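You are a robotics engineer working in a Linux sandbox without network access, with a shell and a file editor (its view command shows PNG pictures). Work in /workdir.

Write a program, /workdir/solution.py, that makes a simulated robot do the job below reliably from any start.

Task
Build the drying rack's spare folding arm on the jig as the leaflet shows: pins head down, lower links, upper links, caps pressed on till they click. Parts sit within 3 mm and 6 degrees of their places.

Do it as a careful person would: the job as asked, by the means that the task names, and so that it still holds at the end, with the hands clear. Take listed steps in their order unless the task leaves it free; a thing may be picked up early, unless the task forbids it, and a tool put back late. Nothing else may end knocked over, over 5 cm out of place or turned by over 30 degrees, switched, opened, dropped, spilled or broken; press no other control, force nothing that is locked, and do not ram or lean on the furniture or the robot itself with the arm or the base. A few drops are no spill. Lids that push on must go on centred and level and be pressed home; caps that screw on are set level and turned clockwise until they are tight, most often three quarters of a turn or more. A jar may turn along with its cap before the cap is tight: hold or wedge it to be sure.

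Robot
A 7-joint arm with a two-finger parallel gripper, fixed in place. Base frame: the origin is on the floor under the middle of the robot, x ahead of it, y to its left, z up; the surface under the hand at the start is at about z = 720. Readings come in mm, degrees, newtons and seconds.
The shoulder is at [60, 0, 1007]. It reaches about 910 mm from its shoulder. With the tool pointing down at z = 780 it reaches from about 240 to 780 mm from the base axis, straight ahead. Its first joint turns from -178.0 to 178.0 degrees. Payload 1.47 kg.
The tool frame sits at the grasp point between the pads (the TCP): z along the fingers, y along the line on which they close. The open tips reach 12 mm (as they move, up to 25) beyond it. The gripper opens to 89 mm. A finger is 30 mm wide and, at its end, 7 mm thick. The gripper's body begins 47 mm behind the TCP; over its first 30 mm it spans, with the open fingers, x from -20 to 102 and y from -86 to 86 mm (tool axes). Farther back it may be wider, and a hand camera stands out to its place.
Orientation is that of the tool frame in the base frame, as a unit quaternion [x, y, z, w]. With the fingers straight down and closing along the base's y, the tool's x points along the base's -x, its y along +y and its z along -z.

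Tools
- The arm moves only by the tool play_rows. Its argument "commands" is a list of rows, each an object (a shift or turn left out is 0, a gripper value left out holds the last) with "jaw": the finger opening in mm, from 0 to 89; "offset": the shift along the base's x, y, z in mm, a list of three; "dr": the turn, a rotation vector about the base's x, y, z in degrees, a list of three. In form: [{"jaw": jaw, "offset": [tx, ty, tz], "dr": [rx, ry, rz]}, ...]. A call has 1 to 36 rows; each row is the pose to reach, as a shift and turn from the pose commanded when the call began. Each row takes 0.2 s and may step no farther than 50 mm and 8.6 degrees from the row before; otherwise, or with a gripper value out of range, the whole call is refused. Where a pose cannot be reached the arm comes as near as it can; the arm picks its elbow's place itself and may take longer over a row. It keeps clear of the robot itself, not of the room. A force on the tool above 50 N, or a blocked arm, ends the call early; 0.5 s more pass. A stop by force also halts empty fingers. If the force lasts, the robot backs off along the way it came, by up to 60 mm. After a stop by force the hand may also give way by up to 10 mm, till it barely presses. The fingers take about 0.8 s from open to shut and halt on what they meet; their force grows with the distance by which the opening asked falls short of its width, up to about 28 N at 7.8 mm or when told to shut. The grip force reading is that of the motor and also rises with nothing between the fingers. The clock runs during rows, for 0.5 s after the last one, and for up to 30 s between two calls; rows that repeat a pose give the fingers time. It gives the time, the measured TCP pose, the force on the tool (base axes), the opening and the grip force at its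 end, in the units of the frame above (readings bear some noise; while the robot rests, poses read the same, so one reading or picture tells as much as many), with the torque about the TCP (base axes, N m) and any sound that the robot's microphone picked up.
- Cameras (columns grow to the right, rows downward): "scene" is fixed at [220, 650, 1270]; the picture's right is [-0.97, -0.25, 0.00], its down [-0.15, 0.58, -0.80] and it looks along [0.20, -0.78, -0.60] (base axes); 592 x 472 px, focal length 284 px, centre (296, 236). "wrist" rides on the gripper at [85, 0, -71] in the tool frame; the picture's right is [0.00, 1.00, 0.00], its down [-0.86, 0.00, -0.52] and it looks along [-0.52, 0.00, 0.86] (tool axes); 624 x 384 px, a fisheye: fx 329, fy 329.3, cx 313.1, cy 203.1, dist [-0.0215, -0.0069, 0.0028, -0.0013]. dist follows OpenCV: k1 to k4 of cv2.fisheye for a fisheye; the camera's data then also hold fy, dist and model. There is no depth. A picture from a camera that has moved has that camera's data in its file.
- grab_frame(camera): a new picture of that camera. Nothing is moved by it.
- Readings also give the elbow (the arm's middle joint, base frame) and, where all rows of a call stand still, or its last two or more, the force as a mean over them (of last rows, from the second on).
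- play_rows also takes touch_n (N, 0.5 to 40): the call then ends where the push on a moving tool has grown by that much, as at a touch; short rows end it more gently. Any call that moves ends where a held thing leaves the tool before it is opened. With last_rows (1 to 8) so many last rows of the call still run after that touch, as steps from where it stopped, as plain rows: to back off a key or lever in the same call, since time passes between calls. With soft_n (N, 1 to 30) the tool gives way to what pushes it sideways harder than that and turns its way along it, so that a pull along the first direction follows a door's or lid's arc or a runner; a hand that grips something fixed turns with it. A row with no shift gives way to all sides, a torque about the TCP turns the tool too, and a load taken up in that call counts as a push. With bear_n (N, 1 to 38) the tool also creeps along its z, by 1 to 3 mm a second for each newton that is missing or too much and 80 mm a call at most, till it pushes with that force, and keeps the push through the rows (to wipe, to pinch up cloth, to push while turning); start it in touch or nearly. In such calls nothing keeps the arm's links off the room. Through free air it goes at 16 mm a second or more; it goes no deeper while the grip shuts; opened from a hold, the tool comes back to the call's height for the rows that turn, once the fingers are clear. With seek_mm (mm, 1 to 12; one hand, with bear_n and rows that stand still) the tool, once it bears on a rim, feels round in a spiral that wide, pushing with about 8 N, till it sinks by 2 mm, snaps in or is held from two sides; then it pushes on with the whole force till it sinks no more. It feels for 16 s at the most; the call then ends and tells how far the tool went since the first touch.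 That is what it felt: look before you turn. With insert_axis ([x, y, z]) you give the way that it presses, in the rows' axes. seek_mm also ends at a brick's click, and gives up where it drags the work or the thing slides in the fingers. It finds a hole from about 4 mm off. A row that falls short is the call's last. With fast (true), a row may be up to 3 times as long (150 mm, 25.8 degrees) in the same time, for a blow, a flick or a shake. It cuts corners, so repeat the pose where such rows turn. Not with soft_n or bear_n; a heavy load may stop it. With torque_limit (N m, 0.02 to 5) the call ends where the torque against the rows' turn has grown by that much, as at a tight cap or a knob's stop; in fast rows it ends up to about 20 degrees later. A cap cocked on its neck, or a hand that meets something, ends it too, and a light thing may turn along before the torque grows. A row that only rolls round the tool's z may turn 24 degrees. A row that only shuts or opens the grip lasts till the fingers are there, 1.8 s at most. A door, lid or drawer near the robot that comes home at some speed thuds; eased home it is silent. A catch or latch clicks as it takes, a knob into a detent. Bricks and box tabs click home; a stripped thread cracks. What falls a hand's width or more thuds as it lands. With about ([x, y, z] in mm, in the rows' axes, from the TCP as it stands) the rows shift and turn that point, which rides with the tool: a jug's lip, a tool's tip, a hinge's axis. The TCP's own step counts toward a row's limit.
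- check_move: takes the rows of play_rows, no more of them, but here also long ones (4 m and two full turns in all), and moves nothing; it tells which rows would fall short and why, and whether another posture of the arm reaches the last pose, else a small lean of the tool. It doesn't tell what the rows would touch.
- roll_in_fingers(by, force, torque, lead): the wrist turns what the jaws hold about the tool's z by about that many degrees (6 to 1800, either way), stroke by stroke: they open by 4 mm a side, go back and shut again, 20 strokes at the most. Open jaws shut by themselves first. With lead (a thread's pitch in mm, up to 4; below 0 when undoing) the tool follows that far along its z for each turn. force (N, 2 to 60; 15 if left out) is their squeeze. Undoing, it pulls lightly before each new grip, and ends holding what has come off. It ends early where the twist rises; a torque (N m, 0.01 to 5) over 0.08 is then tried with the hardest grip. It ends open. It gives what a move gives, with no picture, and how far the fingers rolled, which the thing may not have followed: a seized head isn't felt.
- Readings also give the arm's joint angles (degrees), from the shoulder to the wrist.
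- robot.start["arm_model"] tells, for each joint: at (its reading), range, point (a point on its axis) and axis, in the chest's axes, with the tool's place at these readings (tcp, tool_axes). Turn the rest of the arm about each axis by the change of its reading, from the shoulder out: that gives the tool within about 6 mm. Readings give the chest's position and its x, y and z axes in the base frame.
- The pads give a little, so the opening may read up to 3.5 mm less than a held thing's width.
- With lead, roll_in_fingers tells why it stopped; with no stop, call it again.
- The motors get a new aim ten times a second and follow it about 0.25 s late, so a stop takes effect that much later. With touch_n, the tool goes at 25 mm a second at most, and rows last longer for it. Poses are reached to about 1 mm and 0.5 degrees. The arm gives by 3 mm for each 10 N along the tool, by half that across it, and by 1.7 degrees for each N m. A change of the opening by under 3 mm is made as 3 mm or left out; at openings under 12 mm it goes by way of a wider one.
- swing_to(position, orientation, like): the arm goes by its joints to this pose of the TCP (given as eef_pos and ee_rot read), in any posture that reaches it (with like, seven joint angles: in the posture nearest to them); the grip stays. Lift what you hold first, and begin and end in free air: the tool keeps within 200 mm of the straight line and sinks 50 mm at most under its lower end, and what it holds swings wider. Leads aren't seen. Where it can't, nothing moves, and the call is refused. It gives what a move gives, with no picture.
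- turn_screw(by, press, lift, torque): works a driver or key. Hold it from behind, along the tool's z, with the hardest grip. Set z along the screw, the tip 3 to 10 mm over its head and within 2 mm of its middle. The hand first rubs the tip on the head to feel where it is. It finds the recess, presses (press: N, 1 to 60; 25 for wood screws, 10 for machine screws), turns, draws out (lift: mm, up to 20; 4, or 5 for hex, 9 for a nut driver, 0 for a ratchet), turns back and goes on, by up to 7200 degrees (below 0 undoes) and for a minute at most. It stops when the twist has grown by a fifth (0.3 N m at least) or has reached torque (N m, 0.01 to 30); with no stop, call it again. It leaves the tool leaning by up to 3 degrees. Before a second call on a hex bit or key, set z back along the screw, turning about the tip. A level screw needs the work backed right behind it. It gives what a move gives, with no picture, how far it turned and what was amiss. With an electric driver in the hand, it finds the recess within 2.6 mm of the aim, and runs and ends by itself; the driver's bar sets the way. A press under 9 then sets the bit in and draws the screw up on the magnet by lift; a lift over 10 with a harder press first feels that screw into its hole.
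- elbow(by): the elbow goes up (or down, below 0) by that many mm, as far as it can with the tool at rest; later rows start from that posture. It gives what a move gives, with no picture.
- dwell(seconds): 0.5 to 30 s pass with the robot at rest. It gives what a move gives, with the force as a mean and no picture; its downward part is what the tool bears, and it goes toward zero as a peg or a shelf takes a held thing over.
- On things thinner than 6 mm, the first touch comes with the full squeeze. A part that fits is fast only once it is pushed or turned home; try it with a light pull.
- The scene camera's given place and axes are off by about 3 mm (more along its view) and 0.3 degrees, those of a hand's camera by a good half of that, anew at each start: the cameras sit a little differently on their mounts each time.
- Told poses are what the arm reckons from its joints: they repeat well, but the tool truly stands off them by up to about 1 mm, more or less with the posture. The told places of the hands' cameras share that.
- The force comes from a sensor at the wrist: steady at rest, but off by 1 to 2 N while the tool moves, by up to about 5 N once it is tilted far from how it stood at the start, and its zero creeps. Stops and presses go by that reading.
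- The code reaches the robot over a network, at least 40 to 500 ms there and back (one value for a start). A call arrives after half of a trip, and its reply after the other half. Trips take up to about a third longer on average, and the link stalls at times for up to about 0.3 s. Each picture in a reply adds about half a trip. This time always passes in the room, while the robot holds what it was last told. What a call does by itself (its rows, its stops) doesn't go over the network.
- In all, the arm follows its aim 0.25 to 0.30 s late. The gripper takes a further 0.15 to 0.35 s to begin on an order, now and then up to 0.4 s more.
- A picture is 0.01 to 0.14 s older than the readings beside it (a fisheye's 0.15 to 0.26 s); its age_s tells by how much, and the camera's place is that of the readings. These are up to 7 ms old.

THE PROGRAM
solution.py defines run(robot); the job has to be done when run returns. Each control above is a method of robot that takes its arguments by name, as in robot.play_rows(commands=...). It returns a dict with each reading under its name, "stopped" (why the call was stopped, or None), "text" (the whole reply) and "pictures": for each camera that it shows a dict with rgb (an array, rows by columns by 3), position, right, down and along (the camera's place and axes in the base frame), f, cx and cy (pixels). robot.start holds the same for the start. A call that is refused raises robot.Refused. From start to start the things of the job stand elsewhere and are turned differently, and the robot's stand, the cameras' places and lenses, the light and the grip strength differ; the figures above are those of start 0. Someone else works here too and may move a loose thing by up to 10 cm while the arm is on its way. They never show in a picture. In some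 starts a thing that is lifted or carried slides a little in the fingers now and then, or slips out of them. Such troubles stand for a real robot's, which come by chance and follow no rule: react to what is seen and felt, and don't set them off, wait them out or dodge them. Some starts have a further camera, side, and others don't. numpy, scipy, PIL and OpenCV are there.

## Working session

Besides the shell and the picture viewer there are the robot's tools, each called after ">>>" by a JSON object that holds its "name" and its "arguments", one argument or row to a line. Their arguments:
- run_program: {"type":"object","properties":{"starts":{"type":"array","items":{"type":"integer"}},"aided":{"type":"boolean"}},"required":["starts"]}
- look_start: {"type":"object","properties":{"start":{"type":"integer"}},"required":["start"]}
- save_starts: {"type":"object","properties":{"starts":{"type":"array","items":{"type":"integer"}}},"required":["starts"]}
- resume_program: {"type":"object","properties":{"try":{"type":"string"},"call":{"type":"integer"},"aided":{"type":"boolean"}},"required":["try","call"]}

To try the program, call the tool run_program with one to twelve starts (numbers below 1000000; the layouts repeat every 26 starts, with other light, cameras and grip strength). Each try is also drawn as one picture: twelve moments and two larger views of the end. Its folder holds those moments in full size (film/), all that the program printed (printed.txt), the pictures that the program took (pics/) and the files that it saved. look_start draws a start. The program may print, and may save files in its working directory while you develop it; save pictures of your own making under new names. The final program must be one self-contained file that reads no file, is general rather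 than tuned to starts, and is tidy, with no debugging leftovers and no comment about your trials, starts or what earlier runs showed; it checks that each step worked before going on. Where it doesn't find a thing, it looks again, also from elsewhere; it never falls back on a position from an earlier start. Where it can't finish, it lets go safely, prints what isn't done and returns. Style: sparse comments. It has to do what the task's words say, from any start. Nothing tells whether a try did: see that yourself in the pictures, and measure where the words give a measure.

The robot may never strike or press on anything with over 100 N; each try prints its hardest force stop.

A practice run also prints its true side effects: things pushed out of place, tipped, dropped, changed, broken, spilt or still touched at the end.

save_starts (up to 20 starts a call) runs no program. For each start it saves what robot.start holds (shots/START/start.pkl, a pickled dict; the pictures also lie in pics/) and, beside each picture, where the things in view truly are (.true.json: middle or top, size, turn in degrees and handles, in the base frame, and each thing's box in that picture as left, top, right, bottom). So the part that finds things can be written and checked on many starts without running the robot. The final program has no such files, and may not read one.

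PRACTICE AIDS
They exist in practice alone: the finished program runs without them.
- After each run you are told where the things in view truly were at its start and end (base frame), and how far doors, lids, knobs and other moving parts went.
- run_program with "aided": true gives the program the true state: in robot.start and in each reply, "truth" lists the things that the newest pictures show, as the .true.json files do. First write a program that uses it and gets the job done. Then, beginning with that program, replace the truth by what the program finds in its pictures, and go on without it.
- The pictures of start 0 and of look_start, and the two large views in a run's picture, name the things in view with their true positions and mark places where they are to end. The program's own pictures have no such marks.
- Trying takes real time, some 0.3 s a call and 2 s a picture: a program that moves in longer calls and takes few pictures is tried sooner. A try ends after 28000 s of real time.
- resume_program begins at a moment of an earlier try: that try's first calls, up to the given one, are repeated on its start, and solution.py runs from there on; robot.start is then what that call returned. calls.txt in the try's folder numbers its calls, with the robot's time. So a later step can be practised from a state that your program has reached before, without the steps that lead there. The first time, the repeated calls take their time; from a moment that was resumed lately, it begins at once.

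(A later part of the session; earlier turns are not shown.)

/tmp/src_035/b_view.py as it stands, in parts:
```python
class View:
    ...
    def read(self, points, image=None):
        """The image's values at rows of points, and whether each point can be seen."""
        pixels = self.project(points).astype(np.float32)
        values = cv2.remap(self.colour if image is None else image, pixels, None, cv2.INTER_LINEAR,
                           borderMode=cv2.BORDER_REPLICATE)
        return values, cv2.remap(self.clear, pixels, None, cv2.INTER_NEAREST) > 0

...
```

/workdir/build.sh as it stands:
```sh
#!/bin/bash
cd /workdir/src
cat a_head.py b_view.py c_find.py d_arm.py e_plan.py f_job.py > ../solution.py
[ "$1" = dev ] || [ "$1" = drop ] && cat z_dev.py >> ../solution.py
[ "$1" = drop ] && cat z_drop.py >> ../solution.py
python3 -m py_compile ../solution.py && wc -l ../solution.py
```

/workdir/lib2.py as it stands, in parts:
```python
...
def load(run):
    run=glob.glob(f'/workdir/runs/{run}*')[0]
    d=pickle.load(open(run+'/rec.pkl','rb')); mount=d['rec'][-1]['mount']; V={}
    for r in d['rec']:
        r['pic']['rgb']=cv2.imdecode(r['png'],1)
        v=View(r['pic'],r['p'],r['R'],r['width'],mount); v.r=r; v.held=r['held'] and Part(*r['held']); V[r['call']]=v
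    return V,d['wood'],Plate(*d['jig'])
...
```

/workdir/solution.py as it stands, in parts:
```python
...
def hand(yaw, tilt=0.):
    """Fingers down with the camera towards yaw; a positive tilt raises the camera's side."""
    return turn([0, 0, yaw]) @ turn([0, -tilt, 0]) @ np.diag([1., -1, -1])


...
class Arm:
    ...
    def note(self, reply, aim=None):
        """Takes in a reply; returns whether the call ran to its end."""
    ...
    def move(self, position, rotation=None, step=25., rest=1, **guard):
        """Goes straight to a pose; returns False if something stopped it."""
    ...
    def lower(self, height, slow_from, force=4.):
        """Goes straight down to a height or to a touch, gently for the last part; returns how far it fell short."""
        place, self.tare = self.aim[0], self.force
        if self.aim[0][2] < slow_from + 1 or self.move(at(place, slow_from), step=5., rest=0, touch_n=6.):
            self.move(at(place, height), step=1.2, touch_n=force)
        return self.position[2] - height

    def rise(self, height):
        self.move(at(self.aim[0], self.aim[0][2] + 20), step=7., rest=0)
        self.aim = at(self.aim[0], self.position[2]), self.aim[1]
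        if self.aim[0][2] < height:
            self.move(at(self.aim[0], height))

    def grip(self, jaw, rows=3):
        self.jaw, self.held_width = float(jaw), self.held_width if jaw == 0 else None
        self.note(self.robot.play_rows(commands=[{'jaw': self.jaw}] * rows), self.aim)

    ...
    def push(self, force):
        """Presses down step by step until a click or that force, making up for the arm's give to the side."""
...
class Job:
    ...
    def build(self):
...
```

```bash
cd /workdir && export OMP_NUM_THREADS=1 && echo "printed bytes:" $(cat runs/03[5-7]_*/printed.txt | tr -d '\n' | wc -c) && cat > /tmp/t46.py <<'E'
import glob,re,pickle,numpy as np,collections
S=np.array([[55.,0],[0,60],[0,-60],[-55,0]]); un=collections.Counter(); cl=collections.Counter()
for run in sorted(glob.glob('runs/02[2-4]_*')+glob.glob('runs/03[12]_*')):
    d=pickle.load(open(run+'/rec.pkl','rb')); J=d['jig'][0][:2]; log=open(run+'/log.txt').read(); R={r['call']:r for r in d['rec']}
    pushes=[(int(m[0]),np.array(m[1].split(),float),int(m[2])) for m in re.findall(r'^(\d+)\s+push \[(.*?)\] clicks (\d+)',log,re.M)]
    last=0
    for i,(call,p,n) in enumerate(pushes):
        sock=J+S[np.argmin(np.linalg.norm(J+S-p[:2],axis=1))]; end=pushes[i+1][0] if n==last and i+1<len(pushes) else 10**6
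        z={t['centre'][2] for c,r in R.items() if call<c<end for t in r['truth'] or [] if t['name']=='pin cap' and np.hypot(*(t['centre'][:2]-sock))<4 and 765<t['centre'][2]<780}
        if z: (cl if n>last else un)[tuple(sorted(z))]+=1
        last=n
print('no click yet',dict(un)); print('after click',dict(cl))
E
python3 /tmp/t46.py; cat > /tmp/t47.py <<'E'
import glob,re,collections,itertools
def segs(run):
    L=[l.split() for l in open(run+'/calls.txt') if l[0].isdigit()]; s='';a=0
    for n,_,_,name in (l[:4] for l in L):
        if name=='grab_frame':
            yield a,int(n),''.join(k if k=='s' else str(len(list(g))) for k,g in itertools.groupby(s)),s; s='';a=int(n)
        else: s+=name[0]
C=collections.defaultdict(lambda:[0,0])
for run in sorted(glob.glob('runs/02[2-4]_*')+glob.glob('runs/03[12]_*')):
    log=open(run+'/log.txt').read(); drops=[int(x) for x in re.findall(r'^(\d+) DROPPED',log,re.M)]
    for a,b,sig,_ in segs(run): C[sig][any(a<=d<=b for d in drops)]+=1
print('signature: [no drop, drop]',dict(C))
for run in sorted(glob.glob('runs/03[5-7]_*')):
    odd=[(b,sig) for a,b,sig,_ in segs(run) if C[sig][1] or not C[sig][0]]
    print(run[-3:],odd)
E
python3 /tmp/t47.py
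```

```text
printed bytes: 0
no click yet {(771.0,): 63}
after click {(770.0,): 132}
signature: [no drop, drop] {'1s1': [78, 0], 's1': [1911, 0], '6s1': [533, 0], '7': [291, 0], '8': [61, 0], '6s5s1': [104, 0], '11s1': [30, 0], '10s1': [17, 0], '12s1': [28, 0], '5s1': [2, 0], '13': [43, 0], '7s1': [15, 7], '14': [16, 0], 's13s1': [16, 0], 's12s1': [22, 0], 's14s1': [3, 0], '13s1': [13, 0], 's11s1': [3, 0], '12': [3, 0], '8s1': [0, 1], '15': [1, 0], '6s1s1': [0, 10], '6s3s1': [0, 1]}
208 []
209 [(106, '6s1s1'), (292, '6s1s1')]
210 [(52, '7s1'), (93, '6s1s1'), (139, '5s5s1'), (275, '6s1s1'), (624, '6s2s1')]
211 []
212 [(78, '7s1')]
213 [(346, '7s1')]
214 [(106, '6s1s1'), (151, '7s1'), (215, '1s6s1'), (309, '7s1')]
215 []
216 []
217 []
218 [(49, '7s1')]
219 []
220 [(370, '6s2'), (577, '6s1s1')]
221 []
222 [(157, '7s1'), (255, '7s1')]
223 [(52, '7s1'), (319, '7s1')]
224 [(354, '7s1')]
225 []
226 []
227 [(159, '7s1')]
228 []
229 []
230 [(219, '8s1')]
231 [(52, '7s1'), (288, '8s1')]
232 []
233 [(366, '8s1'), (388, '7s1'), (592, '1s6s1'), (610, '1s6s1')]
```

```bash
cd /workdir && python3 - <<'E'
import glob,cv2,numpy as np
ims=[]
for run in sorted(glob.glob('runs/03[5-7]_*')):
    im=cv2.imread(run+'/film.png')[602:800,740:1180]; im=cv2.resize(im,(330,148),interpolation=cv2.INTER_AREA)
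    cv2.putText(im,run[-3:],(3,142),0,.5,(255,255,255),2); ims.append(im)
while len(ims)%4: ims.append(ims[0]*0)
cv2.imwrite('v/ends.png',np.vstack([np.hstack(ims[i:i+4]) for i in range(0,len(ims),4)]))
E
```

```text
(no output)
```

View /workdir/v/ends.png

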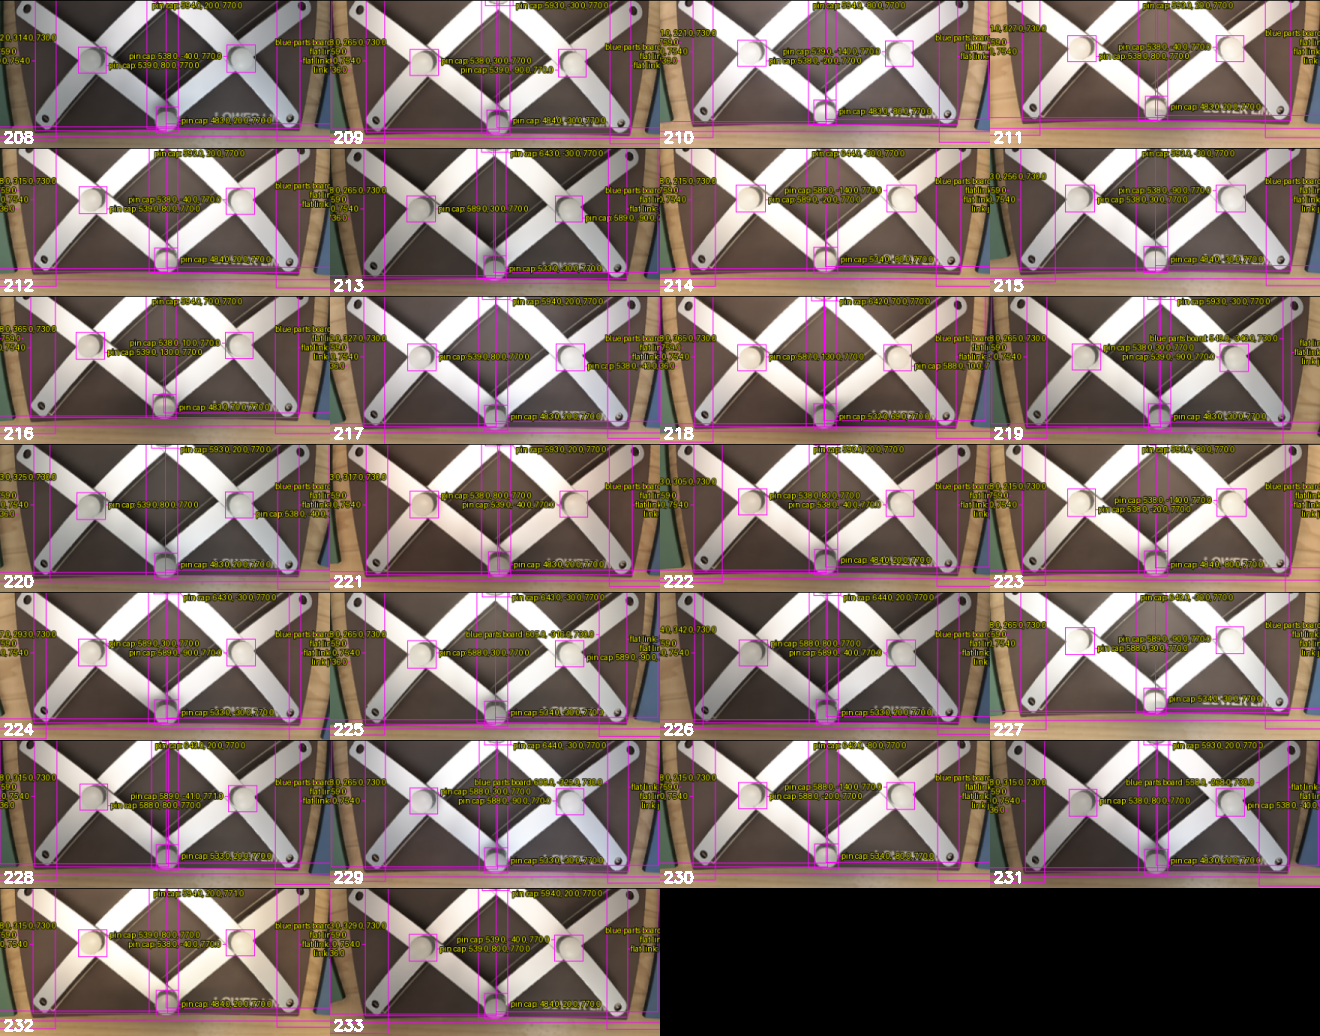

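```bash
cd /workdir && cp solution.py /tmp/solution_035.py && tail -3 runs/037_start228/calls.txt runs/037_start232/calls.txt && python3 - <<'E'
exec(open('/tmp/t47.py').read().split('C=coll')[0])
import json
for s in ('228','232'):
    run='runs/037_start'+s; P=sorted(glob.glob(run+'/pics/*wrist.json'))[1:]
    S=list(segs(run)); print(s,len(P),len(S))
    for (a,b,sig,_),p in list(zip(S,P))[-24:]: print('  ',b,sig,json.load(open(p))['position'])
E
cat > mkprobe.py <<'E'
import sys,pickle,subprocess,numpy as np
st=pickle.load(open('shots/118/start.pkl','rb'))
L=lambda v:{k:L(x) for k,x in v.items()} if isinstance(v,dict) else np.asarray(v).tolist()
subprocess.run(['./build.sh'])
open('solution.py','a').write(f'''
def run(robot):
    robot.start.setdefault('arm_model', {L(st['arm_model'])})
    arm = Arm(robot); note = Arm.note
    def told(self, reply, aim=None):
        print(reply['eef_pos'], reply['ft_force'], reply.get('heard')); return note(self, reply, aim)
    Arm.note = told
    x, y = (589, -41) if arm.position[0] > 510 else (594, 20)
    arm.grip(0); arm.move(np.array([x, y, 900.]), hand(0)); arm.move(np.array([x, y, 825.]))
    arm.lower(798, 812); arm.push(41); arm.rise(900)
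''')
E
python3 mkprobe.py
```

```text
1532 ../solution.pytail: option used in invalid context -- 3
```

>>> {"name": "resume_program", "arguments": {
  "try": "037_start228",
  "call": 365,
  "aided": true
}}

```text
start 228: the program ran to its end; ended at 708 s after 18 calls; force stops 0; side effects: none; picture: runs/038_start228/film.png
truly, at the start (base frame, mm): pivot pin middle [493.0, 344.0, 733.0], turned -114.0 degrees; pivot pin middle [585.0, 255.0, 742.0], turned -15.0 degrees; pivot pin middle [528.0, -396.0, 733.0], turned 117.0 degrees; pivot pin middle [570.0, -170.0, 742.0], turned -165.0 degrees; flat link middle [628.0, 315.0, 743.0], turned -90.0 degrees; flat link middle [621.0, -268.0, 743.0], turned -89.0 degrees; flat link middle [683.0, 315.0, 743.0], turned -90.0 degrees; flat link middle [676.0, -268.0, 743.0], turned -89.0 degrees; pin cap middle [581.0, 444.0, 727.0], turned -57.0 degrees; pin cap middle [510.0, 282.0, 736.0], turned 173.0 degrees; pin cap middle [487.0, -350.0, 729.0], turned -78.0 degrees; pin cap middle [413.0, -300.0, 727.0], turned 29.0 degrees; link jig middle [588.0, 20.0, 736.0], turned -90.0 degrees; blue parts board middle [601.0, -269.0, 730.0], turned -89.0 degrees
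truly, at the end (base frame, mm): flat link middle [589.0, 80.0, 754.0], turned -48.0 degrees; flat link middle [589.0, 80.0, 759.0], turned -133.0 degrees; flat link middle [588.0, -40.0, 754.0], turned -48.0 degrees; flat link middle [589.0, -40.0, 759.0], turned -132.0 degrees; pin cap middle [589.0, -40.0, 771.0], turned 29.0 degrees; pin cap middle [643.0, 20.0, 770.0], turned 143.0 degrees; pin cap middle [533.0, 20.0, 770.0], turned 45.0 degrees; pin cap middle [589.0, 80.0, 770.0], turned -62.0 degrees; link jig middle [588.0, 20.0, 736.0], turned -90.0 degrees; blue parts board middle [601.0, -269.0, 730.0], turned -89.0 degrees; green parts board middle [608.0, 315.0, 730.0], turned -90.0 degrees
[533.1, 19.5, 900.1] [-0.1, 0.1, 0.2] None
[589.3, -41.4, 899.7] [-0.1, 0.4, 0.2] None
[589.6, -40.8, 824.6] [-0.1, 0.2, 0.1] None
[589.7, -41.0, 811.9] [0.2, 0.2, 0.2] None
[590.0, -40.9, 802.3] [-0.1, 0.1, 0.6] None
[590.1, -41.1, 802.1] [-0.8, 0.5, 4.5] None
[590.5, -40.9, 802.0] [-2.4, 0.0, 9.5] None
[590.8, -41.0, 801.9] [-3.3, 0.5, 11.6] None
[590.8, -41.0, 801.8] [-3.7, 0.1, 18.6] None
[590.8, -41.1, 801.7] [-4.3, 0.1, 23.0] None
[590.8, -40.9, 801.5] [-3.5, -0.5, 25.1] None
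[590.7, -41.3, 801.4] [-3.0, 0.5, 29.5] None
[590.7, -41.2, 801.3] [-4.5, 0.0, 34.1] None
[590.5, -41.0, 801.3] [-3.7, 0.1, 38.1] None
[590.7, -41.0, 801.2] [-3.9, 0.3, 42.4] None
[591.5, -41.2, 802.4] [-2.7, 0.2, 4.8] None
[590.7, -40.7, 820.1] [0.0, 0.2, 0.0] None
[591.2, -41.0, 900.2] [0.0, 0.1, -0.1] None
```

>>> {"name": "resume_program", "arguments": {
  "try": "037_start232",
  "call": 384,
  "aided": true
}}

```text
start 232: the program ran to its end; ended at 670 s after 18 calls; force stops 0; side effects: none; picture: runs/039_start232/film.png
truly, at the start (base frame, mm): pivot pin middle [475.0, 439.0, 733.0], turned 8.0 degrees; pivot pin middle [445.0, 205.0, 733.0], turned 154.0 degrees; pivot pin middle [505.0, -260.0, 742.0], turned 134.0 degrees; pivot pin middle [689.0, -361.0, 726.0], turned 41.0 degrees; flat link middle [578.0, 315.0, 743.0], turned -90.0 degrees; flat link middle [578.0, -275.0, 743.0], turned -90.0 degrees; flat link middle [633.0, 315.0, 743.0], turned -90.0 degrees; flat link middle [633.0, -275.0, 743.0], turned -90.0 degrees; pin cap middle [542.0, 299.0, 736.0], turned 155.0 degrees; pin cap middle [484.0, 283.0, 736.0], turned 45.0 degrees; pin cap middle [440.0, -387.0, 727.0], turned 101.0 degrees; pin cap middle [464.0, -245.0, 736.0], turned 55.0 degrees; link jig middle [538.0, 20.0, 736.0], turned -90.0 degrees; green parts board middle [558.0, 315.0, 730.0], turned -90.0 degrees; blue parts board middle [558.0, -275.0, 730.0], turned -90.0 degrees
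truly, at the end (base frame, mm): flat link middle [539.0, -40.0, 754.0], turned -47.0 degrees; flat link middle [539.0, 80.0, 754.0], turned -48.0 degrees; flat link middle [539.0, -40.0, 759.0], turned -133.0 degrees; flat link middle [539.0, 80.0, 759.0], turned -132.0 degrees; pin cap middle [538.0, -40.0, 770.0], turned 125.0 degrees; pin cap middle [539.0, 80.0, 770.0], turned 23.0 degrees; pin cap middle [594.0, 20.0, 771.0], turned 85.0 degrees; link jig middle [538.0, 20.0, 736.0], turned -90.0 degrees; green parts board middle [558.0, 315.0, 730.0], turned -90.0 degrees; blue parts board middle [558.0, -275.0, 730.0], turned -90.0 degrees
[479.2, 19.7, 900.1] [-0.4, -0.5, 0.0] None
[594.1, 19.6, 899.7] [-0.4, -0.4, 0.2] None
[594.0, 20.0, 824.6] [-0.2, -0.2, 0.2] None
[594.1, 20.1, 811.6] [-0.4, -0.4, 0.2] None
[594.2, 20.2, 802.3] [-0.5, -0.3, 0.9] None
[594.3, 20.1, 802.1] [-0.9, 0.0, 4.9] None
[595.1, 20.1, 802.1] [-3.7, -0.1, 10.5] None
[595.0, 20.5, 801.9] [-3.8, -0.5, 14.2] None
[594.8, 20.1, 801.7] [-2.7, 0.0, 16.6] None
[594.7, 20.2, 801.6] [-3.4, -0.2, 21.0] None
[594.9, 20.3, 801.5] [-3.8, -0.1, 25.5] None
[595.0, 20.1, 801.4] [-5.0, 0.2, 30.3] None
[594.7, 20.5, 801.4] [-5.3, -0.4, 34.6] None
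[594.9, 20.3, 801.3] [-6.1, -0.4, 39.2] None
[594.7, 20.4, 801.2] [-5.2, -0.3, 42.9] None
[595.3, 20.5, 802.3] [-2.1, -0.5, 4.6] None
[595.0, 20.7, 820.4] [-0.4, -0.3, 0.0] None
[594.7, 20.7, 899.8] [-0.4, -0.2, 0.1] None
```

```bash
cd /workdir && sed -i 's/    arm.grip(0); arm.move(np.array(\[x, y, 900.\])/    arm.grip(34); arm.move(np.array([x, y, 900.])/; s/    arm.lower(798, 812); arm.push(41); arm.rise(900)/    arm.lower(792, 806); arm.grip(0); arm.move(arm.position + 9 * UP, step=2., rest=4); robot.grab_frame(camera="wrist")/' mkprobe.py && tail -n 4 mkprobe.py && python3 mkprobe.py
```

```text
    x, y = (589, -41) if arm.position[0] > 510 else (594, 20)
    arm.grip(34); arm.move(np.array([x, y, 900.]), hand(0)); arm.move(np.array([x, y, 825.]))
    arm.lower(792, 806); arm.grip(0); arm.move(arm.position + 9 * UP, step=2., rest=4); robot.grab_frame(camera="wrist")
''')
1532 ../solution.py
```

>>> {"name": "resume_program", "arguments": {
  "try": "037_start228",
  "call": 365,
  "aided": true
}}

```text
start 228: the program ran to its end; ended at 694 s after 8 calls; force stops 0; side effects: lazy cap is still touched; picture: runs/040_start228/film.png
truly, at the start (base frame, mm): pivot pin middle [493.0, 344.0, 733.0], turned -114.0 degrees; pivot pin middle [585.0, 255.0, 742.0], turned -15.0 degrees; pivot pin middle [528.0, -396.0, 733.0], turned 117.0 degrees; pivot pin middle [570.0, -170.0, 742.0], turned -165.0 degrees; flat link middle [628.0, 315.0, 743.0], turned -90.0 degrees; flat link middle [621.0, -268.0, 743.0], turned -89.0 degrees; flat link middle [683.0, 315.0, 743.0], turned -90.0 degrees; flat link middle [676.0, -268.0, 743.0], turned -89.0 degrees; pin cap middle [581.0, 444.0, 727.0], turned -57.0 degrees; pin cap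 middle [510.0, 282.0, 736.0], turned 173.0 degrees; pin cap middle [487.0, -350.0, 729.0], turned -78.0 degrees; pin cap middle [413.0, -300.0, 727.0], turned 29.0 degrees; link jig middle [588.0, 20.0, 736.0], turned -90.0 degrees; blue parts board middle [601.0, -269.0, 730.0], turned -89.0 degrees
truly, at the end (base frame, mm): flat link middle [589.0, 80.0, 755.0], turned -48.0 degrees; flat link middle [589.0, 80.0, 760.0], turned -132.0 degrees; flat link middle [589.0, -40.0, 763.0], turned -48.0 degrees; flat link middle [589.0, -40.0, 768.0], turned -132.0 degrees; pin cap middle [589.0, -41.0, 779.0], turned 29.0 degrees; pin cap middle [643.0, 21.0, 772.0], turned 143.0 degrees; pin cap middle [534.0, 21.0, 774.0], turned 45.0 degrees; pin cap middle [589.0, 81.0, 770.0], turned -65.0 degrees; link jig middle [588.0, 20.0, 736.0], turned -90.0 degrees; blue parts board middle [601.0, -269.0, 730.0], turned -89.0 degrees; green parts board middle [608.0, 315.0, 730.0], turned -90.0 degrees
[533.1, 19.5, 900.1] [-0.1, 0.0, 0.1] None
[589.4, -41.0, 899.9] [0.0, 0.2, 0.0] None
[589.5, -40.9, 824.9] [0.0, 0.3, -0.1] None
[589.7, -41.0, 805.6] [0.1, 0.1, 0.4] None
[589.5, -41.1, 791.9] [-0.2, 0.2, -0.1] None
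[589.5, -41.0, 792.0] [-0.2, 0.1, 0.0] None
[589.9, -40.8, 800.1] [-0.5, 1.3, -1.7] None
```

>>> {"name": "resume_program", "arguments": {
  "try": "037_start232",
  "call": 384,
  "aided": true
}}

```text
start 232: the program ran to its end; ended at 658 s after 8 calls; force stops 0; side effects: lazy cap is still touched; picture: runs/041_start232/film.png
truly, at the start (base frame, mm): pivot pin middle [475.0, 439.0, 733.0], turned 8.0 degrees; pivot pin middle [445.0, 205.0, 733.0], turned 154.0 degrees; pivot pin middle [505.0, -260.0, 742.0], turned 134.0 degrees; pivot pin middle [689.0, -361.0, 726.0], turned 41.0 degrees; flat link middle [578.0, 315.0, 743.0], turned -90.0 degrees; flat link middle [578.0, -275.0, 743.0], turned -90.0 degrees; flat link middle [633.0, 315.0, 743.0], turned -90.0 degrees; flat link middle [633.0, -275.0, 743.0], turned -90.0 degrees; pin cap middle [542.0, 299.0, 736.0], turned 155.0 degrees; pin cap middle [484.0, 283.0, 736.0], turned 45.0 degrees; pin cap middle [440.0, -387.0, 727.0], turned 101.0 degrees; pin cap middle [464.0, -245.0, 736.0], turned 55.0 degrees; link jig middle [538.0, 20.0, 736.0], turned -90.0 degrees; green parts board middle [558.0, 315.0, 730.0], turned -90.0 degrees; blue parts board middle [558.0, -275.0, 730.0], turned -90.0 degrees
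truly, at the end (base frame, mm): pivot pin middle [593.0, 20.0, 767.0], turned 170.0 degrees; flat link middle [538.0, -40.0, 758.0], turned -47.0 degrees; flat link middle [538.0, 80.0, 757.0], turned -48.0 degrees; flat link middle [538.0, -40.0, 763.0], turned -132.0 degrees; flat link middle [538.0, 80.0, 762.0], turned -133.0 degrees; pin cap middle [537.0, -40.0, 773.0], turned 125.0 degrees; pin cap middle [537.0, 80.0, 772.0], turned 23.0 degrees; pin cap middle [482.0, 20.0, 770.0], turned 102.0 degrees; pin cap middle [594.0, 20.0, 778.0], turned 85.0 degrees; link jig middle [538.0, 20.0, 736.0], turned -90.0 degrees; green parts board middle [558.0, 315.0, 730.0], turned -90.0 degrees; blue parts board middle [558.0, -275.0, 730.0], turned -90.0 degrees
[479.2, 19.7, 900.1] [-0.3, -0.4, 0.1] None
[593.8, 19.4, 899.5] [-0.3, -0.4, 0.2] None
[593.8, 19.9, 824.9] [-0.3, -0.3, 0.3] None
[593.8, 20.0, 805.5] [-0.4, -0.4, 0.2] None
[594.0, 20.1, 792.0] [-0.4, -0.3, 0.1] None
[594.0, 20.1, 792.0] [-0.6, -0.3, 0.3] None
[593.8, 20.0, 799.7] [-2.3, -0.9, -2.7] None
```

```bash
cd /workdir && ./build.sh && md5sum solution.py /tmp/solution_035.py runs/037_start233/solution.py
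```

```text
1532 ../solution.py
8e30c8ae0270fc3f68b82166934d282c  solution.py
8e30c8ae0270fc3f68b82166934d282c  /tmp/solution_035.py
8e30c8ae0270fc3f68b82166934d282c  runs/037_start233/solution.py
```

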